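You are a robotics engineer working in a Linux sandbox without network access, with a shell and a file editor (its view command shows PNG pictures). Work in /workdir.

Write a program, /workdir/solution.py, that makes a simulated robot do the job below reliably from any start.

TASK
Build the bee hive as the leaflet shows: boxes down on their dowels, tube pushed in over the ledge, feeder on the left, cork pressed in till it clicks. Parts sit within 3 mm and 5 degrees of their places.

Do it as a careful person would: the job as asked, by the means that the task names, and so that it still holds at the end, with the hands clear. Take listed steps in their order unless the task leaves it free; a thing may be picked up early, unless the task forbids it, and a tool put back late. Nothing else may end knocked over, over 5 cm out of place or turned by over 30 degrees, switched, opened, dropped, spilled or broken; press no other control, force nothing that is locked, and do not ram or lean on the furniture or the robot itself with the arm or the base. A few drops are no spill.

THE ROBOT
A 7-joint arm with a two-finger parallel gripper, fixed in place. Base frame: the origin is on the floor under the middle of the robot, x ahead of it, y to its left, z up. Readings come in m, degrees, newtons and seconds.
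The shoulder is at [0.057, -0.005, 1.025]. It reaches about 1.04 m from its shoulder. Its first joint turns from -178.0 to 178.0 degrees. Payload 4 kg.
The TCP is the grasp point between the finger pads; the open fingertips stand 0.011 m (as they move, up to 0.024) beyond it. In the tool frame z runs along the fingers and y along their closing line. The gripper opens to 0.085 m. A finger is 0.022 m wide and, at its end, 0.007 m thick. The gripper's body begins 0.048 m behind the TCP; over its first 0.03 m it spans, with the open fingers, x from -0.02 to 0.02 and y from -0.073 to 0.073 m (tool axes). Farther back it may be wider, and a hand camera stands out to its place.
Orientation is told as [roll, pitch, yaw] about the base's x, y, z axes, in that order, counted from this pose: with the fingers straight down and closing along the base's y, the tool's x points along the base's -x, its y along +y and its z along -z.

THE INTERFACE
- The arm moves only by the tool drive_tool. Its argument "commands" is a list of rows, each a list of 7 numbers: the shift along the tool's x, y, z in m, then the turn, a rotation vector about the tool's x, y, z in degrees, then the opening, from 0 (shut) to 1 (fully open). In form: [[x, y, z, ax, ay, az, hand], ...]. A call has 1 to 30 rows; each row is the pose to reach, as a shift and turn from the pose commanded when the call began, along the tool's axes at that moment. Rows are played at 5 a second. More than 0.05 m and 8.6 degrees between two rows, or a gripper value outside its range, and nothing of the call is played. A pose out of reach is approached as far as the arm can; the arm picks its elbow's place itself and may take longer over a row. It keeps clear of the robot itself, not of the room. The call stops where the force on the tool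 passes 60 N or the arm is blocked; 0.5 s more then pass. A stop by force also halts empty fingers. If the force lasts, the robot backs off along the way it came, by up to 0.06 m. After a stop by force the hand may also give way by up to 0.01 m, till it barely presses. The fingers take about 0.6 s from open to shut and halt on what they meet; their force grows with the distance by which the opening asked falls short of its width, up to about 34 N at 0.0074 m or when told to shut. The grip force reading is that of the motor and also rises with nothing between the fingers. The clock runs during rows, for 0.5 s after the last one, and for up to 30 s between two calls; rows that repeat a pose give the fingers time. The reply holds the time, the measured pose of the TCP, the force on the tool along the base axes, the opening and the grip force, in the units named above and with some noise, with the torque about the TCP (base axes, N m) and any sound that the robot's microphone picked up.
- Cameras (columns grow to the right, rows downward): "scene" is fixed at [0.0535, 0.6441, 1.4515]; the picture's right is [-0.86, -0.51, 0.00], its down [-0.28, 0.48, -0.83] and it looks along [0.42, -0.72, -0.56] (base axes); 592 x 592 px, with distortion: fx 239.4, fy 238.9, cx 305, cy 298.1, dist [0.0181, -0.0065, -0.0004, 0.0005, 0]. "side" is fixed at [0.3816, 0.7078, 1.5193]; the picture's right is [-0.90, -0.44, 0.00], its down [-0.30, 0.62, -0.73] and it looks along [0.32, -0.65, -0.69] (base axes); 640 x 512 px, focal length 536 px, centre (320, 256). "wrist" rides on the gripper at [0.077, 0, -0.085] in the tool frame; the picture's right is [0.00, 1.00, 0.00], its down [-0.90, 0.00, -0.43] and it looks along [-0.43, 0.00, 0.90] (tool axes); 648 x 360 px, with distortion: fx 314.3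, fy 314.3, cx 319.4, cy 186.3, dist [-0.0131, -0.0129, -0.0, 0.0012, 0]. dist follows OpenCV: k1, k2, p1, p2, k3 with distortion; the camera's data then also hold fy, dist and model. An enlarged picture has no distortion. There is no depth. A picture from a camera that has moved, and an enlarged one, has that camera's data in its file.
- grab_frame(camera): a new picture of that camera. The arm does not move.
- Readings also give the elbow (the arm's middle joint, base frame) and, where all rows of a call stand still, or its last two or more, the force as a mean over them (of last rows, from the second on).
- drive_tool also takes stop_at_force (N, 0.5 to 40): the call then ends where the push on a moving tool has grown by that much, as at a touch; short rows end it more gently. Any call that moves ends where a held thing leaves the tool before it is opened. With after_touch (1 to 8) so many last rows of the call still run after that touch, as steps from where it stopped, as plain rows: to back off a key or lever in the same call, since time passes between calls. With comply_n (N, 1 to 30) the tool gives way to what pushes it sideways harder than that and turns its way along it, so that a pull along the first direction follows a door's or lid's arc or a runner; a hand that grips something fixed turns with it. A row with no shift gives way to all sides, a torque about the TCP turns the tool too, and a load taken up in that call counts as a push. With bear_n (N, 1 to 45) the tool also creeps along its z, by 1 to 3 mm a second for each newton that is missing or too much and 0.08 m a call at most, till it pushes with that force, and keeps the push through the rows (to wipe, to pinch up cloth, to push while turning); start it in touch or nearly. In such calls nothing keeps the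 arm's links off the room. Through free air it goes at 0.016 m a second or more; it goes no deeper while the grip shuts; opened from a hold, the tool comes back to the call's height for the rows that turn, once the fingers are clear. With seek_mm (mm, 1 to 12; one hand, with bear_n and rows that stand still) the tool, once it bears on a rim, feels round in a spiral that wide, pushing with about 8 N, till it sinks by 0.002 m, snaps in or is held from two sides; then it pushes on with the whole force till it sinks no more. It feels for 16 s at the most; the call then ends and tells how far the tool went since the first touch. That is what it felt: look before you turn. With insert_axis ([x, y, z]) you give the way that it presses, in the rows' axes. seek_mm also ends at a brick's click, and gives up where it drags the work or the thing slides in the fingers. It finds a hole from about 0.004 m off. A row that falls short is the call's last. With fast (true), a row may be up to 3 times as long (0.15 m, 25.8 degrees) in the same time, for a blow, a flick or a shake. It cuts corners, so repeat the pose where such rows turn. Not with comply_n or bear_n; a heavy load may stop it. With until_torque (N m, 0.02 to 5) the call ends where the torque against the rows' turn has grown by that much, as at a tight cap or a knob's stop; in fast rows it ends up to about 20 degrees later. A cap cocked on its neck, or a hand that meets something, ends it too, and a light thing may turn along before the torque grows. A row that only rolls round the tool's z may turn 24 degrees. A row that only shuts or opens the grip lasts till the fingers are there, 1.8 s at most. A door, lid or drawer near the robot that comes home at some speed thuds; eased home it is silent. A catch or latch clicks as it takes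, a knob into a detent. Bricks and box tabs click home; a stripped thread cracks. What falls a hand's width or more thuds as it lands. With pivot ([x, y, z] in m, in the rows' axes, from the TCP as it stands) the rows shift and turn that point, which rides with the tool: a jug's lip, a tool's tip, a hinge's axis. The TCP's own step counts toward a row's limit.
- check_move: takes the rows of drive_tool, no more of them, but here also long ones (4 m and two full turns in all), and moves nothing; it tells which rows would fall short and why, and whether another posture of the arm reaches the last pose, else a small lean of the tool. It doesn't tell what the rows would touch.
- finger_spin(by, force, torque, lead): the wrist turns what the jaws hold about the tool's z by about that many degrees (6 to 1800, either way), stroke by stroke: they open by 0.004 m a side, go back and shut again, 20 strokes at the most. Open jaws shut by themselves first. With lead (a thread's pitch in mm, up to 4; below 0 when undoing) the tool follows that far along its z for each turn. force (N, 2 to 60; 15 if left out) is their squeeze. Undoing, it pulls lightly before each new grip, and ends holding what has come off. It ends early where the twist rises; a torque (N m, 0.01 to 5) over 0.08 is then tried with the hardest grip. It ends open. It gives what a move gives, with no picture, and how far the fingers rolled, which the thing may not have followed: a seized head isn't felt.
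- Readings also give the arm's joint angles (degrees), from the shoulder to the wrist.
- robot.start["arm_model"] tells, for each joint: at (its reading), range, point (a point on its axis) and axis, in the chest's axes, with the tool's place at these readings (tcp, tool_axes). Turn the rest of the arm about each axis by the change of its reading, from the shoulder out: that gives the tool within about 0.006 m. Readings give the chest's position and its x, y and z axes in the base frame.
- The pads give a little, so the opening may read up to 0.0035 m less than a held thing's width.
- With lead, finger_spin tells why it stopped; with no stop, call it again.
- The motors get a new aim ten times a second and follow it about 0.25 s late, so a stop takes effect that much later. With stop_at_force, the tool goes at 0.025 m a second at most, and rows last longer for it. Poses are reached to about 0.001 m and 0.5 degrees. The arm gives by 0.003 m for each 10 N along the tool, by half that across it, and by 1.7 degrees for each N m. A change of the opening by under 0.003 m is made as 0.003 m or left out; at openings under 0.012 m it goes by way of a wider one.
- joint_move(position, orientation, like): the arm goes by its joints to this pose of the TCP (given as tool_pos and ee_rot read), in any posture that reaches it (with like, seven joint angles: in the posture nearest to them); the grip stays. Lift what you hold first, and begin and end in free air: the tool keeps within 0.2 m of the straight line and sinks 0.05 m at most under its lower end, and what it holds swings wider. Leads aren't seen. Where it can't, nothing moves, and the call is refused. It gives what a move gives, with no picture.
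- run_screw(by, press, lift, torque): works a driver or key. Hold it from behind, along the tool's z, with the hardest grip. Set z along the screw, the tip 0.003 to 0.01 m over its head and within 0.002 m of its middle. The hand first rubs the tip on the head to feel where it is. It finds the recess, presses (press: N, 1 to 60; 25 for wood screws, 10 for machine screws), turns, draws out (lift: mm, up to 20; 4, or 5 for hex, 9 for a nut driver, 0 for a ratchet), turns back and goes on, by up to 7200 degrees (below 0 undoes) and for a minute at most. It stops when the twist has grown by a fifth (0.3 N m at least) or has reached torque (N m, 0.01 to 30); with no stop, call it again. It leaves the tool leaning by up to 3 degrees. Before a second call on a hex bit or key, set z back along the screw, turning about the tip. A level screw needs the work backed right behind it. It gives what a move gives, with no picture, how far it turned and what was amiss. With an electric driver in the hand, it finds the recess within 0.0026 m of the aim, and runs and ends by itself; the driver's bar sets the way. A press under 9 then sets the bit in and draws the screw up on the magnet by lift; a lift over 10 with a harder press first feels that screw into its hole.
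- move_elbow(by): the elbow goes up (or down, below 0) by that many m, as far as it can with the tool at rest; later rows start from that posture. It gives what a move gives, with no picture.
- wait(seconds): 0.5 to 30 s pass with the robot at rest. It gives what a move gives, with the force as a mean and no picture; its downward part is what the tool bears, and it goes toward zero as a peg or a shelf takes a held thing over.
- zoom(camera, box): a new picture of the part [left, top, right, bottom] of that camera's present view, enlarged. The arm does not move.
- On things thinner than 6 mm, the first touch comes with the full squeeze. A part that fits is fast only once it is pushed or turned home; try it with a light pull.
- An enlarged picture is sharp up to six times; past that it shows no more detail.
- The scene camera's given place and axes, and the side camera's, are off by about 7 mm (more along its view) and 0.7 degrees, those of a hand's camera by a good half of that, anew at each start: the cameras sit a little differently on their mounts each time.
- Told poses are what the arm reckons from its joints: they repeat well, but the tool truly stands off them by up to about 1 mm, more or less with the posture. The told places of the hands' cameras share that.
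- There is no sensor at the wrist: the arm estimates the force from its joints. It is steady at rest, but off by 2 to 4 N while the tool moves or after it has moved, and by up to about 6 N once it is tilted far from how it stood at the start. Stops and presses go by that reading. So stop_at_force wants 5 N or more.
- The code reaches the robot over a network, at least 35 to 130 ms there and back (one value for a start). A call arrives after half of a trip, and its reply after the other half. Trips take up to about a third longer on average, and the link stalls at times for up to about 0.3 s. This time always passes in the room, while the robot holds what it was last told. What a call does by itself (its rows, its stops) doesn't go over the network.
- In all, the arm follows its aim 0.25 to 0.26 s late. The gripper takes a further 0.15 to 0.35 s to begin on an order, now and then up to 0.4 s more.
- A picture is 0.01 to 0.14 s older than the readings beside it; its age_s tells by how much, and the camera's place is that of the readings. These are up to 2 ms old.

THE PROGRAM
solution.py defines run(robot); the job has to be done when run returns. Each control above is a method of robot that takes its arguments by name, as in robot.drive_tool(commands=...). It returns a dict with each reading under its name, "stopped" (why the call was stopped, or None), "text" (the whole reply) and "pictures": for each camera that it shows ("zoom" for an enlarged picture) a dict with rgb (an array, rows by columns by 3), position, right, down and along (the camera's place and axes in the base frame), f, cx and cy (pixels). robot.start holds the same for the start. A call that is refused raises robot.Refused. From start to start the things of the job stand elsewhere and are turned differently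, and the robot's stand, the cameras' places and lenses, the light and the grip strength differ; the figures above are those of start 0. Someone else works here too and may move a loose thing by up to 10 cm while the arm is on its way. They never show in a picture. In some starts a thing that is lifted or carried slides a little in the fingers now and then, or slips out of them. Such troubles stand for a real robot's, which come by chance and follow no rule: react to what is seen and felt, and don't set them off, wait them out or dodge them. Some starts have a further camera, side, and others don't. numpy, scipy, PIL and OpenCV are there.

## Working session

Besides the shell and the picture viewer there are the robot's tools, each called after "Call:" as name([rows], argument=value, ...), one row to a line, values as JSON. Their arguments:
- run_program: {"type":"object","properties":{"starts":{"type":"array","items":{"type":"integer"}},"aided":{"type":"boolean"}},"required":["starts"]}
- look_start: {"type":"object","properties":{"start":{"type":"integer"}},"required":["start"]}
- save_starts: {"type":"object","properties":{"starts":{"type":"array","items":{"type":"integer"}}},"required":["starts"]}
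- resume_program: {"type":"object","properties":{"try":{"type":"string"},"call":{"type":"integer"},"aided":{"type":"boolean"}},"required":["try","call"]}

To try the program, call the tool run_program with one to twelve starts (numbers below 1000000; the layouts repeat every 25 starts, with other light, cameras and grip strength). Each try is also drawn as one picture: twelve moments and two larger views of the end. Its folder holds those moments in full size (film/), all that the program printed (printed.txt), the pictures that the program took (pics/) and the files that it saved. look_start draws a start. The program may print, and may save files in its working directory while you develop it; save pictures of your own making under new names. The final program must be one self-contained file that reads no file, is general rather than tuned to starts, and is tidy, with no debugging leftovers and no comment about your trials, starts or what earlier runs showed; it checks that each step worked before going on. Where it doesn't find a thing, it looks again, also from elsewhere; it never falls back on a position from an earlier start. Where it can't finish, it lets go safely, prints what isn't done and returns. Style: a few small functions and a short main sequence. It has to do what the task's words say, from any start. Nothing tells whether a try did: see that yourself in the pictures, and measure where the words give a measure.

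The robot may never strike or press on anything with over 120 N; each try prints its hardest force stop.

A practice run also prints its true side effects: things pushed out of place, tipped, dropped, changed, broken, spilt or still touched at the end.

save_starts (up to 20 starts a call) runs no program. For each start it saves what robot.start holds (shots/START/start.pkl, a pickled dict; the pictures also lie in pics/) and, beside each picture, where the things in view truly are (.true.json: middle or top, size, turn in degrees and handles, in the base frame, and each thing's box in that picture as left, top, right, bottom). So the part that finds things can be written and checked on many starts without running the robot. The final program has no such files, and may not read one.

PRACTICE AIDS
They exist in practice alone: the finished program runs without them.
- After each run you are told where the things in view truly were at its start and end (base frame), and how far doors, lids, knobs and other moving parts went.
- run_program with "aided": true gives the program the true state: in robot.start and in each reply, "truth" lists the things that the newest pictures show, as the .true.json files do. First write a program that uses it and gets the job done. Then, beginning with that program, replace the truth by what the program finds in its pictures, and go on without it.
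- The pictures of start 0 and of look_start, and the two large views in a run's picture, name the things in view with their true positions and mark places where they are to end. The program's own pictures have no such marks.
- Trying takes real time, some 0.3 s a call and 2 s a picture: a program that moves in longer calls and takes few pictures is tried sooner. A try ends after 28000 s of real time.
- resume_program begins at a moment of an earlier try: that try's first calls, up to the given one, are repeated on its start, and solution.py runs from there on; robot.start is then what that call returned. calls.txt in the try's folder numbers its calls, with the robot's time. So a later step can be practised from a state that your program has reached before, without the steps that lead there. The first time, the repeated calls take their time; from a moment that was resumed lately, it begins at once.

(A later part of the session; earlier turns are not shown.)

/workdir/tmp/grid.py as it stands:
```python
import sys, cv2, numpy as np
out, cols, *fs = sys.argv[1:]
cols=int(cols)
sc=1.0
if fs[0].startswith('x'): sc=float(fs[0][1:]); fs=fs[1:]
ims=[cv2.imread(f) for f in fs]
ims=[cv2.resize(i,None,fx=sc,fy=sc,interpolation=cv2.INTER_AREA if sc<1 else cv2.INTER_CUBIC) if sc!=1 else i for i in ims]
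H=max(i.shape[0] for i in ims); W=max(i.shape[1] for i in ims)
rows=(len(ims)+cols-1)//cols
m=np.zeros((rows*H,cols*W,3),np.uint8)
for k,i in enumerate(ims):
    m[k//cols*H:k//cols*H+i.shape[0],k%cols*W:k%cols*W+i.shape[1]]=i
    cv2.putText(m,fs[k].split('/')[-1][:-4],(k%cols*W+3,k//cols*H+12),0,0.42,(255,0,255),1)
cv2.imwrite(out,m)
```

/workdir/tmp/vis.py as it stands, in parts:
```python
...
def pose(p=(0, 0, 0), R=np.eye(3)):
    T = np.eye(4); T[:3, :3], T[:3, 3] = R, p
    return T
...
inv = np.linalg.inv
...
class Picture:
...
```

Call:
run_program(starts=[2,5,7,9,11,12,13,17,20,24], aided=true)

```text
start 2: the program ran to its end; ended at 25 s after 22 calls; force stops 0; side effects: none; picture: runs/007_start2/film.png
truly, at the start (base frame, m): blue nest box middle [0.522, 0.223, 0.77], turned -92.0 degrees; green brood box middle [0.709, 0.208, 0.77], turned -86.0 degrees; yellow honey box middle [0.534, -0.199, 0.763], turned -83.0 degrees; yellow honey box middle [0.804, -0.171, 0.763], turned -140.0 degrees; red hive lid middle [0.604, -0.384, 0.759], turned -178.0 degrees; syrup feeder middle [0.784, 0.342, 0.77], turned 57.0 degrees; bamboo entrance tube middle [0.564, 0.343, 0.75], turned -105.0 degrees; cork middle [0.646, 0.445, 0.755], turned -118.0 degrees; feeder block middle [0.67, 0.33, 0.751], turned -90.0 degrees
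truly, at the end (base frame, m): blue nest box middle [0.522, 0.223, 0.77], turned -92.0 degrees; green brood box middle [0.709, 0.208, 0.77], turned -86.0 degrees; yellow honey box middle [0.534, -0.199, 0.763], turned -83.0 degrees; yellow honey box middle [0.804, -0.171, 0.763], turned -140.0 degrees; red hive lid middle [0.604, -0.384, 0.759], turned -178.0 degrees; syrup feeder middle [0.784, 0.342, 0.77], turned 57.0 degrees; bamboo entrance tube middle [0.564, 0.343, 0.75], turned -105.0 degrees; cork middle [0.646, 0.445, 0.755], turned -118.0 degrees
5] | ee_rot: [0.0, 35.0, 179.8] | wrist_force: [-0.4, 0.0, -0.2] | mean force: [-0.17, 0.0, -0.14] | ft_torque: [-0.14, 0.05, -0.02] | grip_width: 0.0851 | gripper_force: 0.0 | joint angles: [5.6, 1.3, 6.0, 81.0, -0.2, 62.7, 0.1] | joints allow a turn about the tool's z of: [170.0, -170.0]
cam in tool [ 7.74e-02  4.00e-04 -8.45e-02  1.00e+00] 297.4 320.3 186.0 (359, 648, 3)
time: 10.1 | tool_pos: [0.5595, -0.0004, 1.2347] | ee_rot: [0.0, 35.0, 179.8] | wrist_force: [-0.4, -0.1, -0.3] | mean force: [-0.37, -0.08, -0.25] | ft_torque: [-0.14, 0.06, -0.01] | grip_width: 0.0851 | gripper_force: 0.1 | joint angles: [5.6, 1.2, 6.0, 81.0, -0.2, 62.7, 0.1]
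go [ 0.4696 -0.2868  1.235 ] miss 0.0005 time: 12.9 | tool_pos: [0.47, -0.2871, 1.2351] | ee_rot: [-0.3, 35.0, 144.8] | wrist_force: [1.4, 0.9, 1.1] | mean force: [1.34, 0.65, 1.09] | ft_torque: [0.17, 0.38, -0.13] | grip_width: 0.0851 | gripper_force: 0.0 | joint angles: [-12.7, 1.0, 23.5, 81.1, -1.4, 63.0, 1.2] | joints allow a turn about the tool's z of: [170.0, -170.0]
cam in tool [ 7.73e-02 -2.00e-04 -8.45e-02  1.00e+00] 297.4 320.3 186.0 (359, 648, 3)
time: 14.2 | tool_pos: [0.47, -0.2869, 1.2351] | ee_rot: [-0.3, 35.0, 144.8] | wrist_force: [1.4, 0.8, 0.9] | mean force: [1.38, 0.83, 0.96] | ft_torque: [0.15, 0.36, -0.11] | grip_width: 0.0851 | gripper_force: 0.1 | joint angles: [-12.7, 1.0, 23.5, 81.2, -1.3, 63.0, 1.2]
go [0.4696 0.2868 1.235 ] miss 0.0020 time: 18.8 | tool_pos: [0.4694, 0.2872, 1.233] | ee_rot: [0.2, 34.5, -145.0] | wrist_force: [1.0, 0.5, 0.1] | mean force: [0.84, 0.74, 0.03] | ft_torque: [0.03, 0.24, -0.02] | grip_width: 0.0851 | gripper_force: 0.1 | joint angles: [20.7, 2.3, -15.1, 80.0, 1.4, 63.2, -1.0] | joints allow a turn about the tool's z of: [170.0, -170.0]
cam in tool [ 7.70e-02  7.00e-04 -8.45e-02  1.00e+00] 297.4 320.3 186.0 (359, 648, 3)
time: 20.1 | tool_pos: [0.4694, 0.2869, 1.2331] | ee_rot: [0.2, 34.6, -145.1] | wrist_force: [1.0, 0.6, 0.2] | mean force: [1.03, 0.47, 0.14] | ft_torque: [0.04, 0.25, -0.01] | grip_width: 0.0851 | gripper_force: 0.0 | joint angles: [20.7, 2.3, -15.1, 80.0, 1.3, 63.2, -1.0]
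go [0.56  0.    1.125] miss 0.0018 time: 24.6 | tool_pos: [0.5614, 0.0004, 1.124] | ee_rot: [-0.5, 70.1, 179.9] | wrist_force: [1.2, 2.4, 1.1] | mean force: [1.23, 1.99, 1.24] | ft_torque: [0.03, 0.32, -0.38] | grip_width: 0.0851 | gripper_force: 0.1 | joint angles: [-49.9, -2.0, -46.7, 134.7, 9.8, -23.8, -9.3] | joints allow a turn about the tool's z of: [170.0, -280.0]

start 5: the program ran to its end; ended at 23 s after 21 calls; force stops 0; side effects: none; picture: runs/007_start5/film.png
truly, at the start (base frame, m): blue nest box middle [0.522, 0.248, 0.77], turned 104.0 degrees; green brood box middle [0.704, 0.255, 0.77], turned -81.0 degrees; yellow honey box middle [0.542, -0.155, 0.763], turned -73.0 degrees; yellow honey box middle [0.834, 0.01, 0.763], turned 75.0 degrees; red hive lid middle [0.587, -0.372, 0.759], turned 93.0 degrees; syrup feeder middle [0.67, 0.38, 0.776], turned -90.0 degrees; bamboo entrance tube middle [0.524, 0.374, 0.75], turned -122.0 degrees; cork middle [0.705, 0.454, 0.755], turned -63.0 degrees
truly, at the end (base frame, m): blue nest box middle [0.522, 0.248, 0.77], turned 104.0 degrees; green brood box middle [0.704, 0.255, 0.77], turned -81.0 degrees; yellow honey box middle [0.542, -0.155, 0.763], turned -73.0 degrees; yellow honey box middle [0.834, 0.01, 0.763], turned 75.0 degrees; red hive lid middle [0.587, -0.372, 0.759], turned 93.0 degrees; syrup feeder middle [0.67, 0.38, 0.776], turned -90.0 degrees; bamboo entrance tube middle [0.524, 0.374, 0.75], turned -122.0 degrees; cork middle [0.705, 0.454, 0.755], turned -63.0 degrees
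 | wrist_force: [-2.1, 0.3, -0.2] | mean force: [-1.71, 0.33, -0.11] | ft_torque: [-0.29, -0.39, 0.03] | grip_width: 0.0853 | gripper_force: 0.1 | joint angles: [-10.5, 1.8, -10.6, 80.4, 0.3, 62.8, -0.1] | joints allow a turn about the tool's z of: [170.0, -170.0]
cam in tool [ 7.75e-02 -5.00e-04 -8.42e-02  1.00e+00] 297.4 320.3 186.0 (359, 648, 3)
time: 9.8 | tool_pos: [0.5597, 0.0005, 1.2349] | ee_rot: [-0.2, 35.0, 180.0] | wrist_force: [-2.1, 0.3, -0.3] | mean force: [-2.05, 0.24, -0.22] | ft_torque: [-0.28, -0.39, 0.03] | grip_width: 0.0853 | gripper_force: 0.1 | joint angles: [-10.5, 1.8, -10.6, 80.4, 0.2, 62.8, -0.1]
go [ 0.4696 -0.2868  1.235 ] miss 0.0010 time: 12.5 | tool_pos: [0.4694, -0.2868, 1.236] | ee_rot: [0.1, 34.9, 144.8] | wrist_force: [-0.1, 0.9, -0.9] | mean force: [-0.05, 0.41, -0.65] | ft_torque: [-0.35, -0.07, 0.06] | grip_width: 0.0853 | gripper_force: 0.1 | joint angles: [-27.3, 1.3, 7.9, 80.6, -0.1, 63.2, 0.0] | joints allow a turn about the tool's z of: [170.0, -170.0]
cam in tool [ 7.68e-02 -8.00e-04 -8.50e-02  1.00e+00] 297.4 320.3 186.0 (359, 648, 3)
time: 13.7 | tool_pos: [0.4693, -0.2866, 1.2364] | ee_rot: [0.2, 35.0, 144.8] | wrist_force: [-0.1, 0.9, -0.9] | mean force: [-0.11, 0.89, -0.9] | ft_torque: [-0.34, -0.08, 0.06] | grip_width: 0.0853 | gripper_force: 0.0 | joint angles: [-27.3, 1.3, 7.9, 80.6, 0.0, 63.2, 0.0]
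go [0.4696 0.2868 1.235 ] miss 0.0021 time: 17.9 | tool_pos: [0.4677, 0.2873, 1.2341] | ee_rot: [0.2, 34.9, -144.7] | wrist_force: [-1.5, 0.1, -2.2] | mean force: [-1.09, 0.85, -2.11] | ft_torque: [-0.24, -0.47, -0.21] | grip_width: 0.0853 | gripper_force: 0.1 | joint angles: [8.4, 2.4, -28.1, 80.1, 2.0, 62.9, -1.2] | joints allow a turn about the tool's z of: [170.0, -170.0]
cam in tool [ 7.74e-02 -3.00e-04 -8.43e-02  1.00e+00] 297.4 320.3 186.0 (359, 648, 3)
time: 19.1 | tool_pos: [0.4676, 0.2871, 1.2342] | ee_rot: [0.2, 34.9, -144.7] | wrist_force: [-1.4, 0.2, -2.1] | mean force: [-1.43, 0.12, -2.17] | ft_torque: [-0.25, -0.46, -0.2] | grip_width: 0.0853 | gripper_force: 0.0 | joint angles: [8.4, 2.4, -28.1, 80.1, 2.0, 62.9, -1.2]
go [0.56  0.    1.125] miss 0.0009 time: 22.5 | tool_pos: [0.5608, -0.0001, 1.1245] | ee_rot: [0.0, 70.0, -179.8] | wrist_force: [-0.9, 1.5, -0.9] | mean force: [-0.85, 1.06, -0.67] | ft_torque: [-0.54, -0.37, -0.26] | grip_width: 0.0853 | gripper_force: 0.1 | joint angles: [-30.8, -2.2, -28.8, 135.0, 6.2, -23.3, -6.0] | joints allow a turn about the tool's z of: [170.0, -280.0]

start 7: the program ran to its end; ended at 23 s after 21 calls; force stops 0; side effects: none; picture: runs/007_start7/film.png
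truly, at the start (base frame, m): blue nest box middle [0.472, 0.306, 0.77], turned -114.0 degrees; green brood box middle [0.661, 0.273, 0.77], turned -97.0 degrees; yellow honey box middle [0.507, -0.138, 0.763], turned -81.0 degrees; yellow honey box middle [0.785, -0.029, 0.763], turned -106.0 degrees; red hive lid middle [0.502, -0.378, 0.759], turned 47.0 degrees; syrup feeder middle [0.629, 0.496, 0.77], turned 64.0 degrees; bamboo entrance tube middle [0.428, 0.462, 0.75], turned -102.0 degrees; cork middle [0.526, 0.436, 0.755], turned 163.0 degrees
truly, at the end (base frame, m): blue nest box middle [0.472, 0.306, 0.77], turned -114.0 degrees; green brood box middle [0.661, 0.273, 0.77], turned -97.0 degrees; yellow honey box middle [0.507, -0.138, 0.763], turned -81.0 degrees; yellow honey box middle [0.785, -0.029, 0.763], turned -106.0 degrees; red hive lid middle [0.502, -0.378, 0.759], turned 47.0 degrees; syrup feeder middle [0.629, 0.496, 0.77], turned 64.0 degrees; bamboo entrance tube middle [0.428, 0.462, 0.75], turned -102.0 degrees; cork middle [0.526, 0.436, 0.755], turned 163.0 degrees
ot: [0.2, 35.2, 179.9] | wrist_force: [-0.7, -0.3, 1.8] | mean force: [-0.63, -0.53, 1.89] | ft_torque: [-0.23, 0.06, 0.0] | grip_width: 0.0853 | gripper_force: 0.1 | joint angles: [-15.0, 1.8, -15.7, 80.7, 1.2, 62.4, -0.9] | joints allow a turn about the tool's z of: [170.0, -170.0]
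cam in tool [ 7.68e-02  8.00e-04 -8.52e-02  1.00e+00] 297.4 320.3 186.0 (359, 648, 3)
time: 10.7 | tool_pos: [0.5594, 0.0001, 1.2342] | ee_rot: [0.3, 35.2, 179.9] | wrist_force: [-0.7, -0.3, 1.8] | mean force: [-0.7, -0.3, 1.84] | ft_torque: [-0.23, 0.05, -0.01] | grip_width: 0.0853 | gripper_force: 0.1 | joint angles: [-15.0, 1.8, -15.7, 80.7, 1.2, 62.4, -0.9]
go [ 0.4696 -0.2868  1.235 ] miss 0.0006 time: 13.3 | tool_pos: [0.4701, -0.2866, 1.2347] | ee_rot: [-0.2, 34.8, 144.7] | wrist_force: [0.6, 1.1, 0.8] | mean force: [0.42, 0.58, 0.58] | ft_torque: [-0.32, 0.05, -0.12] | grip_width: 0.0853 | gripper_force: 0.1 | joint angles: [-31.9, 1.6, 3.5, 80.4, -0.4, 63.2, 0.2] | joints allow a turn about the tool's z of: [170.0, -170.0]
cam in tool [ 7.72e-02  6.00e-04 -8.47e-02  1.00e+00] 297.4 320.3 186.0 (359, 648, 3)
time: 14.5 | tool_pos: [0.4701, -0.2866, 1.2347] | ee_rot: [-0.2, 34.8, 144.8] | wrist_force: [0.6, 1.1, 0.8] | mean force: [0.57, 1.05, 0.81] | ft_torque: [-0.33, 0.05, -0.12] | grip_width: 0.0853 | gripper_force: 0.0 | joint angles: [-31.9, 1.6, 3.5, 80.5, -0.4, 63.1, 0.2]
go [0.4696 0.2868 1.235 ] miss 0.0010 time: 18.8 | tool_pos: [0.4687, 0.287, 1.2346] | ee_rot: [0.0, 34.9, -144.7] | wrist_force: [0.0, 0.9, 2.6] | mean force: [0.71, 1.13, 2.5] | ft_torque: [-0.36, 0.19, -0.11] | grip_width: 0.0853 | gripper_force: 0.1 | joint angles: [4.6, 2.7, -31.9, 79.8, 2.1, 63.0, -1.1] | joints allow a turn about the tool's z of: [170.0, -180.0]
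cam in tool [ 7.64e-02  4.00e-04 -8.53e-02  1.00e+00] 297.4 320.3 186.0 (359, 648, 3)
time: 20.0 | tool_pos: [0.4687, 0.2868, 1.2346] | ee_rot: [0.0, 34.9, -144.7] | wrist_force: [0.0, 0.9, 2.5] | mean force: [-0.03, 0.91, 2.56] | ft_torque: [-0.36, 0.18, -0.11] | grip_width: 0.0853 | gripper_force: 0.0 | joint angles: [4.6, 2.7, -31.9, 79.8, 2.1, 63.0, -1.0]
go [0.56  0.    1.125] miss 0.0009 time: 23.3 | tool_pos: [0.5593, -0.0004, 1.1246] | ee_rot: [0.2, 70.1, -179.9] | wrist_force: [2.7, 2.1, 0.6] | mean force: [2.48, 1.71, 0.52] | ft_torque: [-0.32, 0.15, -0.37] | grip_width: 0.0853 | gripper_force: 0.0 | joint angles: [-31.1, -2.4, -29.3, 135.2, 5.0, -23.3, -5.0] | joints allow a turn about the tool's z of: [170.0, -280.0]

start 9: the program ran to its end; ended at 23 s after 21 calls; force stops 0; side effects: none; picture: runs/007_start9/film.png
truly, at the start (base frame, m): blue nest box middle [0.463, 0.307, 0.77], turned -1.0 degrees; green brood box middle [0.666, 0.26, 0.77], turned -104.0 degrees; yellow honey box middle [0.539, -0.175, 0.763], turned -92.0 degrees; yellow honey box middle [0.784, -0.032, 0.763], turned -129.0 degrees; red hive lid middle [0.572, -0.399, 0.759], turned 134.0 degrees; syrup feeder middle [0.705, 0.402, 0.757], turned -151.0 degrees; bamboo entrance tube middle [0.428, 0.455, 0.75], turned -80.0 degrees; cork middle [0.527, 0.462, 0.755], turned 111.0 degrees
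truly, at the end (base frame, m): blue nest box middle [0.463, 0.307, 0.77], turned -1.0 degrees; green brood box middle [0.666, 0.26, 0.77], turned -104.0 degrees; yellow honey box middle [0.539, -0.175, 0.763], turned -92.0 degrees; yellow honey box middle [0.784, -0.032, 0.763], turned -129.0 degrees; red hive lid middle [0.572, -0.399, 0.759], turned 134.0 degrees; syrup feeder middle [0.705, 0.402, 0.757], turned -151.0 degrees; bamboo entrance tube middle [0.428, 0.455, 0.75], turned -80.0 degrees; cork middle [0.527, 0.462, 0.755], turned 111.0 degrees
, -179.9] | wrist_force: [0.6, 0.6, 1.0] | mean force: [0.51, 0.44, 0.73] | ft_torque: [-0.06, 0.09, -0.24] | grip_width: 0.0851 | gripper_force: 0.1 | joint angles: [-22.7, 2.2, -23.4, 80.2, 1.3, 62.7, -0.6] | joints allow a turn about the tool's z of: [170.0, -170.0]
cam in tool [ 7.68e-02 -8.00e-04 -8.49e-02  1.00e+00] 297.4 320.3 186.0 (359, 648, 3)
time: 9.6 | tool_pos: [0.5597, -0.0005, 1.235] | ee_rot: [0.0, 35.1, -179.9] | wrist_force: [0.5, 0.6, 0.9] | mean force: [0.54, 0.58, 0.99] | ft_torque: [-0.07, 0.07, -0.24] | grip_width: 0.0851 | gripper_force: 0.1 | joint angles: [-22.7, 2.2, -23.4, 80.2, 1.2, 62.7, -0.6]
go [ 0.4696 -0.2868  1.235 ] miss 0.0015 time: 12.4 | tool_pos: [0.4684, -0.286, 1.2354] | ee_rot: [-0.3, 34.7, 144.8] | wrist_force: [-2.7, -0.7, -0.2] | mean force: [-2.56, -0.7, -0.04] | ft_torque: [-0.03, -0.3, 0.1] | grip_width: 0.0851 | gripper_force: 0.0 | joint angles: [-39.0, 1.6, -3.8, 80.2, -0.3, 63.4, 0.2] | joints allow a turn about the tool's z of: [170.0, -170.0]
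cam in tool [ 7.65e-02 -4.00e-04 -8.49e-02  1.00e+00] 297.4 320.3 186.0 (359, 648, 3)
time: 13.7 | tool_pos: [0.4682, -0.2862, 1.2354] | ee_rot: [-0.2, 34.7, 144.8] | wrist_force: [-2.8, -0.7, -0.2] | mean force: [-2.82, -0.68, -0.22] | ft_torque: [-0.02, -0.31, 0.1] | grip_width: 0.0851 | gripper_force: 0.0 | joint angles: [-39.0, 1.6, -3.8, 80.3, -0.3, 63.4, 0.3]
go [0.4696 0.2868 1.235 ] miss 0.0029 time: 18.2 | tool_pos: [0.4714, 0.287, 1.2328] | ee_rot: [0.2, 34.9, -145.2] | wrist_force: [-1.6, -1.1, 0.9] | mean force: [-0.47, -0.12, 0.13] | ft_torque: [0.02, -0.3, -0.21] | grip_width: 0.0851 | gripper_force: 0.0 | joint angles: [-0.7, 3.4, -38.2, 79.8, 3.9, 62.6, -2.7] | joints allow a turn about the tool's z of: [170.0, -220.0]
cam in tool [ 7.68e-02 -5.00e-04 -8.48e-02  1.00e+00] 297.4 320.3 186.0 (359, 648, 3)
time: 19.5 | tool_pos: [0.4713, 0.2868, 1.2328] | ee_rot: [0.3, 34.9, -145.2] | wrist_force: [-1.5, -1.1, 0.8] | mean force: [-1.5, -1.06, 0.83] | ft_torque: [0.02, -0.29, -0.21] | grip_width: 0.0851 | gripper_force: 0.0 | joint angles: [-0.7, 3.4, -38.2, 79.8, 3.9, 62.6, -2.7]
go [0.56  0.    1.125] miss 0.0006 time: 23.3 | tool_pos: [0.5605, 0.0, 1.1246] | ee_rot: [-0.3, 70.0, -180.0] | wrist_force: [-1.7, 1.4, -1.9] | mean force: [-1.34, 0.69, -0.95] | ft_torque: [0.0, -0.35, -0.32] | grip_width: 0.0851 | gripper_force: 0.1 | joint angles: [-13.1, -2.4, -11.8, 135.5, 4.2, -23.2, -3.9] | joints allow a turn about the tool's z of: [170.0, -180.0]

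start 11: the program ran to its end; ended at 23 s after 21 calls; force stops 0; side effects: none; picture: runs/007_start11/film.png
truly, at the start (base frame, m): blue nest box middle [0.53, 0.258, 0.77], turned -91.0 degrees; green brood box middle [0.788, 0.187, 0.77], turned -65.0 degrees; yellow honey box middle [0.539, -0.176, 0.763], turned -176.0 degrees; yellow honey box middle [0.86, -0.123, 0.763], turned 119.0 degrees; red hive lid middle [0.589, -0.397, 0.759], turned -94.0 degrees; syrup feeder middle [0.638, 0.324, 0.77], turned 104.0 degrees; bamboo entrance tube middle [0.535, 0.361, 0.75], turned -85.0 degrees; cork middle [0.634, 0.471, 0.755], turned 157.0 degrees
truly, at the end (base frame, m): blue nest box middle [0.53, 0.258, 0.77], turned -91.0 degrees; green brood box middle [0.788, 0.187, 0.77], turned -65.0 degrees; yellow honey box middle [0.539, -0.176, 0.763], turned -176.0 degrees; yellow honey box middle [0.86, -0.123, 0.763], turned 119.0 degrees; red hive lid middle [0.589, -0.397, 0.759], turned -94.0 degrees; syrup feeder middle [0.638, 0.324, 0.77], turned 104.0 degrees; bamboo entrance tube middle [0.535, 0.361, 0.75], turned -85.0 degrees; cork middle [0.634, 0.471, 0.755], turned 157.0 degrees
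ot: [0.0, 35.0, 180.0] | wrist_force: [0.8, 1.6, -1.5] | mean force: [0.94, 1.66, -1.41] | ft_torque: [-0.38, -0.11, -0.11] | grip_width: 0.0853 | gripper_force: 0.0 | joint angles: [-18.6, 2.2, -19.4, 80.0, 1.2, 62.9, -0.7] | joints allow a turn about the tool's z of: [170.0, -170.0]
cam in tool [ 7.75e-02 -6.00e-04 -8.43e-02  1.00e+00] 297.4 320.3 186.0 (359, 648, 3)
time: 10.8 | tool_pos: [0.56, -0.0, 1.2355] | ee_rot: [0.0, 35.0, 180.0] | wrist_force: [0.8, 1.6, -1.6] | mean force: [0.8, 1.64, -1.55] | ft_torque: [-0.39, -0.11, -0.11] | grip_width: 0.0853 | gripper_force: 0.0 | joint angles: [-18.7, 2.1, -19.4, 80.0, 1.2, 62.9, -0.7]
go [ 0.4696 -0.2868  1.235 ] miss 0.0004 time: 13.5 | tool_pos: [0.4693, -0.2869, 1.2348] | ee_rot: [-0.1, 35.1, 145.2] | wrist_force: [1.0, 1.7, 1.1] | mean force: [0.83, 1.3, 1.06] | ft_torque: [-0.25, 0.19, -0.2] | grip_width: 0.0853 | gripper_force: 0.0 | joint angles: [-35.4, 1.4, 0.1, 80.8, -0.6, 62.7, 0.9] | joints allow a turn about the tool's z of: [170.0, -170.0]
cam in tool [ 7.75e-02 -4.00e-04 -8.45e-02  1.00e+00] 297.4 320.3 186.0 (359, 648, 3)
time: 14.7 | tool_pos: [0.4693, -0.2867, 1.2349] | ee_rot: [-0.1, 35.1, 145.3] | wrist_force: [1.0, 1.8, 1.1] | mean force: [1.0, 1.76, 1.05] | ft_torque: [-0.25, 0.19, -0.2] | grip_width: 0.0853 | gripper_force: 0.1 | joint angles: [-35.4, 1.4, 0.1, 80.8, -0.6, 62.7, 0.9]
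go [0.4696 0.2868 1.235 ] miss 0.0040 time: 19.0 | tool_pos: [0.4735, 0.2874, 1.2353] | ee_rot: [-0.1, 35.0, -145.3] | wrist_force: [0.1, 1.5, -3.0] | mean force: [0.24, 2.07, -3.0] | ft_torque: [0.05, -0.36, -0.18] | grip_width: 0.0853 | gripper_force: 0.0 | joint angles: [2.4, 3.4, -34.7, 79.2, 3.2, 62.9, -2.3] | joints allow a turn about the tool's z of: [170.0, -180.0]
cam in tool [ 7.76e-02  1.00e-04 -8.44e-02  1.00e+00] 297.4 320.3 186.0 (359, 648, 3)
time: 20.1 | tool_pos: [0.4734, 0.2872, 1.2353] | ee_rot: [-0.1, 35.0, -145.4] | wrist_force: [0.1, 1.5, -3.0] | mean force: [0.05, 1.5, -3.03] | ft_torque: [0.04, -0.36, -0.19] | grip_width: 0.0853 | gripper_force: 0.1 | joint angles: [2.3, 3.4, -34.7, 79.2, 3.2, 62.9, -2.2]
go [0.56  0.    1.125] miss 0.0009 time: 23.3 | tool_pos: [0.5595, -0.0007, 1.1251] | ee_rot: [0.3, 70.0, -179.6] | wrist_force: [0.9, 3.7, -2.6] | mean force: [0.97, 3.34, -2.57] | ft_torque: [-0.27, -0.2, -0.49] | grip_width: 0.0853 | gripper_force: 0.1 | joint angles: [-18.1, -2.6, -16.5, 135.4, 4.8, -23.1, -4.4] | joints allow a turn about the tool's z of: [170.0, -180.0]

start 12: the program ran to its end; ended at 23 s after 21 calls; force stops 0; side effects: none; picture: runs/007_start12/film.png
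truly, at the start (base frame, m): blue nest box middle [0.493, 0.332, 0.77], turned -102.0 degrees; green brood box middle [0.736, 0.271, 0.77], turned 139.0 degrees; yellow honey box middle [0.533, -0.115, 0.763], turned -95.0 degrees; yellow honey box middle [0.741, 0.051, 0.763], turned 157.0 degrees; red hive lid middle [0.668, -0.29, 0.759], turned 96.0 degrees; syrup feeder middle [0.701, 0.483, 0.77], turned 170.0 degrees; bamboo entrance tube middle [0.534, 0.527, 0.75], turned -69.0 degrees; cork middle [0.46, 0.449, 0.755], turned -111.0 degrees
truly, at the end (base frame, m): blue nest box middle [0.493, 0.332, 0.77], turned -102.0 degrees; green brood box middle [0.736, 0.271, 0.77], turned 139.0 degrees; yellow honey box middle [0.533, -0.115, 0.763], turned -95.0 degrees; yellow honey box middle [0.741, 0.051, 0.763], turned 157.0 degrees; red hive lid middle [0.668, -0.29, 0.759], turned 96.0 degrees; syrup feeder middle [0.701, 0.483, 0.77], turned 170.0 degrees; bamboo entrance tube middle [0.534, 0.527, 0.75], turned -69.0 degrees; cork middle [0.46, 0.449, 0.755], turned -111.0 degrees
9.6] | wrist_force: [-3.5, 1.0, -1.0] | mean force: [-3.55, 0.45, -0.83] | ft_torque: [-0.08, -0.61, -0.27] | grip_width: 0.0853 | gripper_force: 0.0 | joint angles: [6.0, 1.3, 6.4, 81.0, -0.4, 62.6, 0.1] | joints allow a turn about the tool's z of: [170.0, -170.0]
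cam in tool [ 7.74e-02  4.00e-04 -8.43e-02  1.00e+00] 297.4 320.3 186.0 (359, 648, 3)
time: 10.2 | tool_pos: [0.5603, -0.0001, 1.235] | ee_rot: [-0.2, 35.2, 179.6] | wrist_force: [-3.4, 1.1, -1.0] | mean force: [-3.5, 1.04, -1.0] | ft_torque: [-0.07, -0.6, -0.27] | grip_width: 0.0853 | gripper_force: 0.0 | joint angles: [6.0, 1.2, 6.4, 81.0, -0.4, 62.6, 0.1]
go [ 0.4696 -0.2868  1.235 ] miss 0.0008 time: 12.8 | tool_pos: [0.4703, -0.2869, 1.2353] | ee_rot: [-0.2, 34.8, 145.1] | wrist_force: [-1.5, 1.3, -0.3] | mean force: [-1.41, 1.34, -0.03] | ft_torque: [-0.16, -0.17, -0.12] | grip_width: 0.0853 | gripper_force: 0.0 | joint angles: [-12.3, 1.2, 24.0, 80.9, -1.5, 63.3, 1.5] | joints allow a turn about the tool's z of: [170.0, -170.0]
cam in tool [ 7.73e-02 -3.00e-04 -8.43e-02  1.00e+00] 297.4 320.3 186.0 (359, 648, 3)
time: 13.9 | tool_pos: [0.4702, -0.2867, 1.2354] | ee_rot: [-0.1, 34.8, 145.2] | wrist_force: [-1.4, 1.2, -0.3] | mean force: [-1.49, 1.31, -0.32] | ft_torque: [-0.15, -0.18, -0.11] | grip_width: 0.0853 | gripper_force: 0.1 | joint angles: [-12.3, 1.2, 23.9, 80.9, -1.5, 63.3, 1.5]
go [0.4696 0.2868 1.235 ] miss 0.0027 time: 18.1 | tool_pos: [0.4707, 0.2869, 1.2326] | ee_rot: [0.3, 35.1, -144.8] | wrist_force: [-1.6, 2.9, 0.4] | mean force: [-1.79, 2.08, 0.85] | ft_torque: [-0.24, -0.22, -0.55] | grip_width: 0.0853 | gripper_force: 0.1 | joint angles: [20.8, 2.0, -14.7, 80.6, 1.1, 62.3, -0.5] | joints allow a turn about the tool's z of: [170.0, -170.0]
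cam in tool [ 7.77e-02  7.00e-04 -8.46e-02  1.00e+00] 297.4 320.3 186.0 (359, 648, 3)
time: 19.2 | tool_pos: [0.4706, 0.2871, 1.2325] | ee_rot: [0.3, 35.1, -144.8] | wrist_force: [-1.7, 2.9, 0.5] | mean force: [-1.7, 2.93, 0.46] | ft_torque: [-0.24, -0.2, -0.55] | grip_width: 0.0853 | gripper_force: 0.1 | joint angles: [20.8, 2.0, -14.8, 80.7, 1.1, 62.3, -0.5]
go [0.56  0.    1.125] miss 0.0011 time: 22.9 | tool_pos: [0.5595, -0.0003, 1.1259] | ee_rot: [-0.1, 69.8, 179.9] | wrist_force: [-4.2, 2.4, 1.4] | mean force: [-4.16, 1.71, 1.42] | ft_torque: [-0.12, -0.01, -0.58] | grip_width: 0.0853 | gripper_force: 0.2 | joint angles: [-35.5, -2.7, -33.3, 134.7, 6.8, -22.5, -6.9] | joints allow a turn about the tool's z of: [170.0, -280.0]

start 13: the program ran to its end; ended at 25 s after 21 calls; force stops 0; side effects: none; picture: runs/007_start13/film.png
truly, at the start (base frame, m): blue nest box middle [0.489, 0.13, 0.77], turned -87.0 degrees; green brood box middle [0.683, 0.122, 0.77], turned 79.0 degrees; yellow honey box middle [0.509, -0.269, 0.763], turned -28.0 degrees; yellow honey box middle [0.77, -0.19, 0.763], turned -83.0 degrees; red hive lid middle [0.625, -0.492, 0.759], turned -121.0 degrees; syrup feeder middle [0.559, 0.389, 0.77], turned 96.0 degrees; bamboo entrance tube middle [0.449, 0.291, 0.75], turned -72.0 degrees; cork middle [0.512, 0.299, 0.755], turned -155.0 degrees
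truly, at the end (base frame, m): blue nest box middle [0.489, 0.13, 0.77], turned -87.0 degrees; green brood box middle [0.683, 0.122, 0.77], turned 79.0 degrees; yellow honey box middle [0.509, -0.269, 0.763], turned -28.0 degrees; yellow honey box middle [0.77, -0.19, 0.763], turned -83.0 degrees; red hive lid middle [0.625, -0.492, 0.759], turned -121.0 degrees; syrup feeder middle [0.559, 0.389, 0.77], turned 96.0 degrees; bamboo entrance tube middle [0.449, 0.291, 0.75], turned -72.0 degrees; cork middle [0.512, 0.299, 0.755], turned -155.0 degrees
 | wrist_force: [-1.1, -1.5, -1.5] | mean force: [-0.89, -1.63, -1.58] | ft_torque: [0.37, -0.34, 0.39] | grip_width: 0.0851 | gripper_force: 0.2 | joint angles: [-0.4, 1.6, 0.0, 80.4, -0.5, 63.2, 0.5] | joints allow a turn about the tool's z of: [170.0, -170.0]
cam in tool [ 7.68e-02 -6.00e-04 -8.44e-02  1.00e+00] 297.4 320.3 186.0 (359, 648, 3)
time: 10.7 | tool_pos: [0.5592, -0.0002, 1.2355] | ee_rot: [-0.2, 34.8, 179.9] | wrist_force: [-1.0, -1.4, -1.6] | mean force: [-1.11, -1.55, -1.54] | ft_torque: [0.37, -0.34, 0.37] | grip_width: 0.0851 | gripper_force: 0.1 | joint angles: [-0.4, 1.6, 0.0, 80.4, -0.5, 63.2, 0.5]
go [ 0.4696 -0.2868  1.235 ] miss 0.0005 time: 13.4 | tool_pos: [0.4692, -0.2871, 1.2348] | ee_rot: [-0.1, 34.9, 145.0] | wrist_force: [-0.1, -0.1, -3.0] | mean force: [-0.36, -0.56, -2.4] | ft_torque: [-0.2, -0.23, 0.13] | grip_width: 0.0851 | gripper_force: 0.1 | joint angles: [-18.2, 1.1, 17.8, 81.0, -1.1, 63.0, 1.2] | joints allow a turn about the tool's z of: [170.0, -170.0]
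cam in tool [ 7.66e-02 -9.00e-04 -8.50e-02  1.00e+00] 297.4 320.3 186.0 (359, 648, 3)
time: 14.8 | tool_pos: [0.4692, -0.2867, 1.2349] | ee_rot: [-0.1, 34.9, 145.0] | wrist_force: [-0.1, -0.1, -3.0] | mean force: [-0.08, -0.14, -3.01] | ft_torque: [-0.18, -0.26, 0.11] | grip_width: 0.0851 | gripper_force: 0.0 | joint angles: [-18.2, 1.1, 17.8, 81.0, -1.1, 63.0, 1.1]
go [0.4696 0.2868 1.235 ] miss 0.0025 time: 19.4 | tool_pos: [0.4715, 0.2877, 1.2337] | ee_rot: [0.0, 34.9, -145.3] | wrist_force: [1.3, -1.5, -1.5] | mean force: [1.0, -1.59, -1.14] | ft_torque: [0.4, 0.28, 0.44] | grip_width: 0.0851 | gripper_force: 0.1 | joint angles: [16.2, 2.5, -19.7, 79.9, 1.6, 62.8, -1.2] | joints allow a turn about the tool's z of: [170.0, -170.0]
cam in tool [ 7.74e-02 -5.00e-04 -8.42e-02  1.00e+00] 297.4 320.3 186.0 (359, 648, 3)
time: 20.7 | tool_pos: [0.4715, 0.2874, 1.2336] | ee_rot: [0.0, 34.9, -145.3] | wrist_force: [1.2, -1.4, -1.5] | mean force: [1.27, -1.49, -1.63] | ft_torque: [0.38, 0.27, 0.42] | grip_width: 0.0851 | gripper_force: 0.1 | joint angles: [16.2, 2.5, -19.7, 80.0, 1.5, 62.8, -1.2]
go [0.56  0.    1.125] miss 0.0010 time: 24.4 | tool_pos: [0.5609, -0.0005, 1.1252] | ee_rot: [0.7, 70.1, -179.3] | wrist_force: [0.0, -0.2, -1.8] | mean force: [0.11, -0.85, -1.72] | ft_torque: [0.22, -0.41, 0.25] | grip_width: 0.0851 | gripper_force: 0.1 | joint angles: [-38.5, -2.3, -36.2, 134.8, 6.8, -23.2, -6.5] | joints allow a turn about the tool's z of: [170.0, -280.0]

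start 17: the program ran to its end; ended at 22 s after 21 calls; force stops 0; side effects: none; picture: runs/007_start17/film.png
truly, at the start (base frame, m): blue nest box middle [0.522, 0.146, 0.77], turned -80.0 degrees; green brood box middle [0.69, 0.149, 0.77], turned 179.0 degrees; yellow honey box middle [0.548, -0.245, 0.763], turned 170.0 degrees; yellow honey box middle [0.796, -0.217, 0.763], turned 123.0 degrees; red hive lid middle [0.632, -0.531, 0.759], turned 149.0 degrees; syrup feeder middle [0.6, 0.385, 0.77], turned -28.0 degrees; bamboo entrance tube middle [0.504, 0.314, 0.75], turned -64.0 degrees; cork middle [0.581, 0.287, 0.755], turned -147.0 degrees
truly, at the end (base frame, m): blue nest box middle [0.522, 0.146, 0.77], turned -80.0 degrees; green brood box middle [0.69, 0.149, 0.77], turned 179.0 degrees; yellow honey box middle [0.548, -0.245, 0.763], turned 170.0 degrees; yellow honey box middle [0.796, -0.217, 0.763], turned 123.0 degrees; red hive lid middle [0.632, -0.531, 0.759], turned 149.0 degrees; syrup feeder middle [0.6, 0.385, 0.77], turned -28.0 degrees; bamboo entrance tube middle [0.504, 0.314, 0.75], turned -64.0 degrees; cork middle [0.581, 0.287, 0.755], turned -147.0 degrees
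| wrist_force: [-2.3, -0.5, -0.7] | mean force: [-2.03, -0.5, -0.41] | ft_torque: [0.02, -0.34, -0.2] | grip_width: 0.0853 | gripper_force: 0.0 | joint angles: [-15.8, 2.2, -16.5, 80.0, 1.3, 63.2, -0.8] | joints allow a turn about the tool's z of: [170.0, -170.0]
cam in tool [ 7.72e-02 -8.00e-04 -8.44e-02  1.00e+00] 297.4 320.3 186.0 (359, 648, 3)
time: 9.8 | tool_pos: [0.5599, -0.0005, 1.2349] | ee_rot: [0.2, 34.8, -180.0] | wrist_force: [-2.2, -0.8, -0.6] | mean force: [-2.1, -0.65, -0.56] | ft_torque: [0.05, -0.32, -0.18] | grip_width: 0.0853 | gripper_force: 0.1 | joint angles: [-15.8, 2.1, -16.5, 80.0, 1.3, 63.2, -0.8]
go [ 0.4696 -0.2868  1.235 ] miss 0.0016 time: 12.4 | tool_pos: [0.4711, -0.2865, 1.2348] | ee_rot: [0.1, 35.3, 145.4] | wrist_force: [0.2, -0.2, -0.6] | mean force: [-0.13, -0.62, -0.45] | ft_torque: [0.01, 0.01, -0.12] | grip_width: 0.0853 | gripper_force: 0.2 | joint angles: [-32.6, 1.4, 2.6, 80.9, -0.4, 62.5, 0.7] | joints allow a turn about the tool's z of: [170.0, -170.0]
cam in tool [ 7.68e-02 -3.00e-04 -8.51e-02  1.00e+00] 297.4 320.3 186.0 (359, 648, 3)
time: 13.5 | tool_pos: [0.4709, -0.2867, 1.2348] | ee_rot: [0.1, 35.3, 145.4] | wrist_force: [0.1, -0.5, -0.6] | mean force: [0.02, -0.31, -0.5] | ft_torque: [0.05, 0.0, -0.1] | grip_width: 0.0853 | gripper_force: 0.0 | joint angles: [-32.6, 1.4, 2.7, 80.9, -0.4, 62.4, 0.7]
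go [0.4696 0.2868 1.235 ] miss 0.0028 time: 17.8 | tool_pos: [0.4703, 0.2875, 1.2376] | ee_rot: [-0.5, 35.0, -145.3] | wrist_force: [-2.0, -1.6, -1.7] | mean force: [-1.43, -1.0, -1.69] | ft_torque: [0.35, -0.33, -0.14] | grip_width: 0.0853 | gripper_force: 0.0 | joint angles: [4.2, 3.0, -32.3, 79.2, 2.1, 63.3, -1.5] | joints allow a turn about the tool's z of: [170.0, -180.0]
cam in tool [ 7.74e-02 -3.00e-04 -8.43e-02  1.00e+00] 297.4 320.3 186.0 (359, 648, 3)
time: 18.9 | tool_pos: [0.4703, 0.2871, 1.2376] | ee_rot: [-0.5, 35.0, -145.4] | wrist_force: [-1.8, -1.4, -1.7] | mean force: [-1.97, -1.45, -1.69] | ft_torque: [0.33, -0.3, -0.14] | grip_width: 0.0853 | gripper_force: 0.0 | joint angles: [4.2, 2.9, -32.3, 79.2, 2.1, 63.3, -1.5]
go [0.56  0.    1.125] miss 0.0012 time: 22.2 | tool_pos: [0.5607, -0.0007, 1.1257] | ee_rot: [0.6, 70.1, -179.3] | wrist_force: [1.0, -0.8, -0.2] | mean force: [1.02, -0.94, -0.3] | ft_torque: [0.15, 0.14, -0.19] | grip_width: 0.0853 | gripper_force: 0.1 | joint angles: [-22.1, -2.4, -20.4, 135.1, 5.0, -23.0, -4.6] | joints allow a turn about the tool's z of: [170.0, -180.0]

start 20: the program ran to its end; ended at 23 s after 21 calls; force stops 0; side effects: none; picture: runs/007_start20/film.png
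truly, at the start (base frame, m): blue nest box middle [0.602, 0.293, 0.77], turned -89.0 degrees; green brood box middle [0.791, 0.291, 0.77], turned 168.0 degrees; yellow honey box middle [0.584, -0.122, 0.763], turned -101.0 degrees; yellow honey box middle [0.913, -0.057, 0.763], turned 66.0 degrees; red hive lid middle [0.607, -0.342, 0.759], turned -84.0 degrees; syrup feeder middle [0.629, 0.461, 0.757], turned 89.0 degrees; bamboo entrance tube middle [0.532, 0.458, 0.75], turned -109.0 degrees; cork middle [0.589, 0.405, 0.755], turned -14.0 degrees
truly, at the end (base frame, m): blue nest box middle [0.602, 0.293, 0.77], turned -89.0 degrees; green brood box middle [0.791, 0.291, 0.77], turned 168.0 degrees; yellow honey box middle [0.584, -0.122, 0.763], turned -101.0 degrees; yellow honey box middle [0.913, -0.057, 0.763], turned 66.0 degrees; red hive lid middle [0.607, -0.342, 0.759], turned -84.0 degrees; syrup feeder middle [0.629, 0.461, 0.757], turned 89.0 degrees; bamboo entrance tube middle [0.532, 0.458, 0.75], turned -109.0 degrees; cork middle [0.589, 0.405, 0.755], turned -14.0 degrees
.1, 34.9, -179.9] | wrist_force: [1.0, -1.1, -1.6] | mean force: [1.08, -1.22, -1.51] | ft_torque: [0.06, 0.15, 0.09] | grip_width: 0.0852 | gripper_force: 0.0 | joint angles: [1.9, 1.4, 2.4, 80.8, -0.6, 62.8, 0.8] | joints allow a turn about the tool's z of: [170.0, -170.0]
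cam in tool [ 7.74e-02 -4.00e-04 -8.47e-02  1.00e+00] 297.4 320.3 186.0 (359, 648, 3)
time: 10.3 | tool_pos: [0.5595, 0.0003, 1.2343] | ee_rot: [-0.1, 34.9, -179.9] | wrist_force: [0.9, -1.2, -1.7] | mean force: [0.96, -1.2, -1.62] | ft_torque: [0.06, 0.13, 0.1] | grip_width: 0.0852 | gripper_force: 0.1 | joint angles: [1.9, 1.4, 2.4, 80.8, -0.6, 62.8, 0.8]
go [ 0.4696 -0.2868  1.235 ] miss 0.0020 time: 13.0 | tool_pos: [0.4711, -0.2871, 1.2362] | ee_rot: [0.0, 35.4, 145.3] | wrist_force: [0.1, -1.2, -1.1] | mean force: [0.11, -1.43, -1.24] | ft_torque: [0.33, 0.08, 0.04] | grip_width: 0.0852 | gripper_force: 0.1 | joint angles: [-16.0, 1.0, 19.9, 81.2, -1.1, 62.6, 1.3] | joints allow a turn about the tool's z of: [170.0, -170.0]
cam in tool [ 7.70e-02 -6.00e-04 -8.47e-02  1.00e+00] 297.4 320.3 186.0 (359, 648, 3)
time: 14.2 | tool_pos: [0.4711, -0.287, 1.2363] | ee_rot: [0.0, 35.4, 145.3] | wrist_force: [0.1, -1.2, -1.1] | mean force: [0.17, -1.2, -1.13] | ft_torque: [0.33, 0.08, 0.05] | grip_width: 0.0852 | gripper_force: 0.0 | joint angles: [-16.0, 1.0, 19.9, 81.2, -1.1, 62.6, 1.3]
go [0.4696 0.2868 1.235 ] miss 0.0010 time: 18.5 | tool_pos: [0.4705, 0.2869, 1.2348] | ee_rot: [0.0, 34.9, -145.2] | wrist_force: [-0.4, -2.3, -0.4] | mean force: [-0.26, -1.81, -0.79] | ft_torque: [0.2, 0.01, 0.07] | grip_width: 0.0852 | gripper_force: 0.0 | joint angles: [17.9, 2.3, -17.8, 79.8, 1.3, 63.1, -1.0] | joints allow a turn about the tool's z of: [170.0, -170.0]
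cam in tool [ 7.74e-02 -3.00e-04 -8.45e-02  1.00e+00] 297.4 320.3 186.0 (359, 648, 3)
time: 19.7 | tool_pos: [0.4703, 0.2868, 1.2349] | ee_rot: [0.0, 34.9, -145.2] | wrist_force: [-0.4, -2.3, -0.6] | mean force: [-0.39, -2.32, -0.55] | ft_torque: [0.2, 0.01, 0.07] | grip_width: 0.0852 | gripper_force: 0.1 | joint angles: [17.9, 2.3, -17.8, 79.9, 1.3, 63.1, -1.0]
go [0.56  0.    1.125] miss 0.0011 time: 23.2 | tool_pos: [0.5609, 0.0005, 1.1247] | ee_rot: [-0.2, 70.0, 179.9] | wrist_force: [0.7, -2.3, -1.9] | mean force: [0.81, -2.61, -2.16] | ft_torque: [0.23, -0.05, 0.36] | grip_width: 0.0852 | gripper_force: 0.1 | joint angles: [-44.5, -2.2, -41.9, 134.7, 7.5, -23.3, -7.5] | joints allow a turn about the tool's z of: [170.0, -280.0]

start 24: the program ran to its end; ended at 23 s after 21 calls; force stops 0; side effects: none; picture: runs/007_start24/film.png
truly, at the start (base frame, m): blue nest box middle [0.632, 0.199, 0.77], turned -8.0 degrees; green brood box middle [0.802, 0.192, 0.77], turned -179.0 degrees; yellow honey box middle [0.627, -0.205, 0.763], turned -104.0 degrees; yellow honey box middle [0.89, -0.127, 0.763], turned -80.0 degrees; red hive lid middle [0.626, -0.429, 0.759], turned -53.0 degrees; syrup feeder middle [0.809, 0.352, 0.77], turned 151.0 degrees; bamboo entrance tube middle [0.546, 0.325, 0.75], turned -92.0 degrees; cork middle [0.612, 0.341, 0.755], turned 45.0 degrees
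truly, at the end (base frame, m): blue nest box middle [0.632, 0.199, 0.77], turned -8.0 degrees; green brood box middle [0.802, 0.192, 0.77], turned -179.0 degrees; yellow honey box middle [0.627, -0.205, 0.763], turned -104.0 degrees; yellow honey box middle [0.89, -0.127, 0.763], turned -80.0 degrees; red hive lid middle [0.626, -0.429, 0.759], turned -53.0 degrees; syrup feeder middle [0.809, 0.352, 0.77], turned 151.0 degrees; bamboo entrance tube middle [0.546, 0.325, 0.75], turned -92.0 degrees; cork middle [0.612, 0.341, 0.755], turned 45.0 degrees
 | wrist_force: [-2.0, 0.6, 2.3] | mean force: [-1.91, 0.66, 2.41] | ft_torque: [-0.01, -0.14, -0.02] | grip_width: 0.0853 | gripper_force: 0.1 | joint angles: [-2.5, 1.6, -2.2, 80.6, -0.3, 62.9, 0.4] | joints allow a turn about the tool's z of: [170.0, -170.0]
cam in tool [ 7.70e-02 -6.00e-04 -8.45e-02  1.00e+00] 297.4 320.3 186.0 (359, 648, 3)
time: 10.0 | tool_pos: [0.5599, 0.0006, 1.235] | ee_rot: [-0.2, 35.0, -180.0] | wrist_force: [-2.0, 0.5, 2.3] | mean force: [-1.98, 0.53, 2.27] | ft_torque: [-0.01, -0.13, -0.01] | grip_width: 0.0853 | gripper_force: 0.1 | joint angles: [-2.5, 1.5, -2.2, 80.6, -0.3, 62.9, 0.4]
go [ 0.4696 -0.2868  1.235 ] miss 0.0023 time: 12.7 | tool_pos: [0.4684, -0.2861, 1.2368] | ee_rot: [0.5, 35.2, 145.1] | wrist_force: [-0.2, -1.2, -0.1] | mean force: [-0.54, -1.52, -0.13] | ft_torque: [0.17, -0.02, 0.07] | grip_width: 0.0853 | gripper_force: 0.0 | joint angles: [-19.7, 0.9, 15.6, 81.1, 0.0, 62.9, 0.2] | joints allow a turn about the tool's z of: [170.0, -170.0]
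cam in tool [ 7.68e-02 -4.00e-04 -8.47e-02  1.00e+00] 297.4 320.3 186.0 (359, 648, 3)
time: 13.8 | tool_pos: [0.4683, -0.286, 1.2368] | ee_rot: [0.5, 35.1, 145.1] | wrist_force: [-0.2, -1.3, -0.1] | mean force: [-0.17, -1.25, -0.14] | ft_torque: [0.17, -0.02, 0.07] | grip_width: 0.0853 | gripper_force: 0.0 | joint angles: [-19.7, 0.8, 15.5, 81.1, 0.1, 62.9, 0.2]
go [0.4696 0.2868 1.235 ] miss 0.0003 time: 18.0 | tool_pos: [0.4698, 0.2869, 1.2349] | ee_rot: [0.0, 35.1, -144.9] | wrist_force: [-3.3, -1.2, -0.1] | mean force: [-3.26, -0.69, -0.01] | ft_torque: [0.23, -0.48, 0.03] | grip_width: 0.0853 | gripper_force: 0.0 | joint angles: [14.4, 2.2, -21.3, 80.1, 1.1, 62.8, -0.5] | joints allow a turn about the tool's z of: [170.0, -170.0]
cam in tool [ 7.74e-02 -1.00e-04 -8.45e-02  1.00e+00] 297.4 320.3 186.0 (359, 648, 3)
time: 19.2 | tool_pos: [0.4697, 0.2866, 1.2351] | ee_rot: [-0.1, 35.1, -144.9] | wrist_force: [-3.3, -1.2, -0.1] | mean force: [-3.31, -1.19, -0.13] | ft_torque: [0.23, -0.49, 0.04] | grip_width: 0.0853 | gripper_force: 0.0 | joint angles: [14.4, 2.2, -21.3, 80.1, 1.0, 62.8, -0.4]
go [0.56  0.    1.125] miss 0.0012 time: 22.6 | tool_pos: [0.5595, -0.0007, 1.1258] | ee_rot: [0.2, 70.0, -180.0] | wrist_force: [-2.4, -2.0, 0.0] | mean force: [-1.9, -1.96, -0.5] | ft_torque: [0.26, -0.25, 0.26] | grip_width: 0.0853 | gripper_force: 0.0 | joint angles: [-38.3, -2.6, -35.8, 134.8, 7.0, -22.9, -7.0] | joints allow a turn about the tool's z of: [170.0, -280.0]
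```

```bash
cd /workdir; cat > tmp/t.py <<'E'
import sys, pickle; sys.path.insert(0, 'tmp')
from vis import *
for s in (2,5,7,13):
    log = pickle.load(open(f'runs/007_start{s}/log.pkl', 'rb'))
    st = pickle.load(open(f'shots/{s}/start.pkl','rb'))
    R = Rotation.from_euler('xyz', st['ee_rot'], degrees=True).as_matrix() @ np.diag([-1,1,-1])
    log = [dict(p=st['tool_pos'], R=R, pic=st['pictures']['wrist'], name='start')] + log
    for l in [log[i] for i in (0,1,2,3,4,6,7,8,-2,-1)]:
        T = inv(pose(l['p'], l['R'])) @ Picture(l['pic']).T
        print(s, l['name'][:5], np.round(T[:3, 3]*1e3, 1), np.round(Rotation.from_matrix(T[:3, :3]).as_rotvec(degrees=True), 2), end=' | ')
    print()
E
python3 tmp/t.py | tr '|' '\n' | head -24; python3 tmp/grid.py tmp/a.png 3 x0.7 $(for s in 2 9 12 17 24; do ls runs/007_start$s/*survey.png; done)
```

```text
2 start [ 76.2  -0.5 -85. ] [-19.93 -20.03  88.32] 
 2 surve [ 77.4   0.4 -84.5] [-20.01 -19.92  88.34] 
 2 floor [ 77.3   0.3 -84.4] [-20.   -19.91  88.34] 
 2 surve [ 77.3  -0.2 -84.5] [-20.01 -19.97  88.28] 
 2 yello [ 77.5  -0.1 -84.6] [-20.   -19.97  88.28] 
 2 red [ 77.4  -0.1 -84.5] [-20.   -19.97  88.28] 
 2 surve [ 77.    0.7 -84.5] [-20.04 -19.95  88.36] 
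 2 blue [ 77.2   0.6 -84.4] [-20.07 -20.04  88.26] 
 2 feede [ 77.3   0.5 -84.3] [-20.07 -20.04  88.26] 
 2 leaf [ 77.2   0.5 -84.2] [-20.   -19.96  88.29] 
 
5 start [ 76.5   0.6 -84.9] [-19.95 -20.02  88.32] 
 5 surve [ 77.5  -0.5 -84.2] [-20.04 -19.94  88.39] 
 5 floor [ 77.6  -0.5 -84.3] [-20.03 -19.92  88.4 ] 
 5 surve [ 76.8  -0.8 -85. ] [-19.96 -19.88  88.36] 
 5 yello [ 76.9  -0.6 -84.7] [-19.95 -20.    88.32] 
 5 red [ 76.9  -0.6 -84.7] [-19.95 -20.    88.32] 
 5 surve [ 77.4  -0.3 -84.3] [-20.02 -20.02  88.34] 
 5 blue [ 77.5  -0.4 -84.3] [-20.01 -20.01  88.34] 
 5 cork [ 77.4  -0.4 -84.2] [-20.01 -20.02  88.34] 
 5 leaf [ 77.   -0.7 -84.5] [-20.   -19.95  88.35] 
 
7 start [ 77.2  -0.6 -84.9] [-19.93 -20.05  88.42] 
 7 surve [ 76.8   0.8 -85.2] [-20.03 -19.88  88.39] 
```

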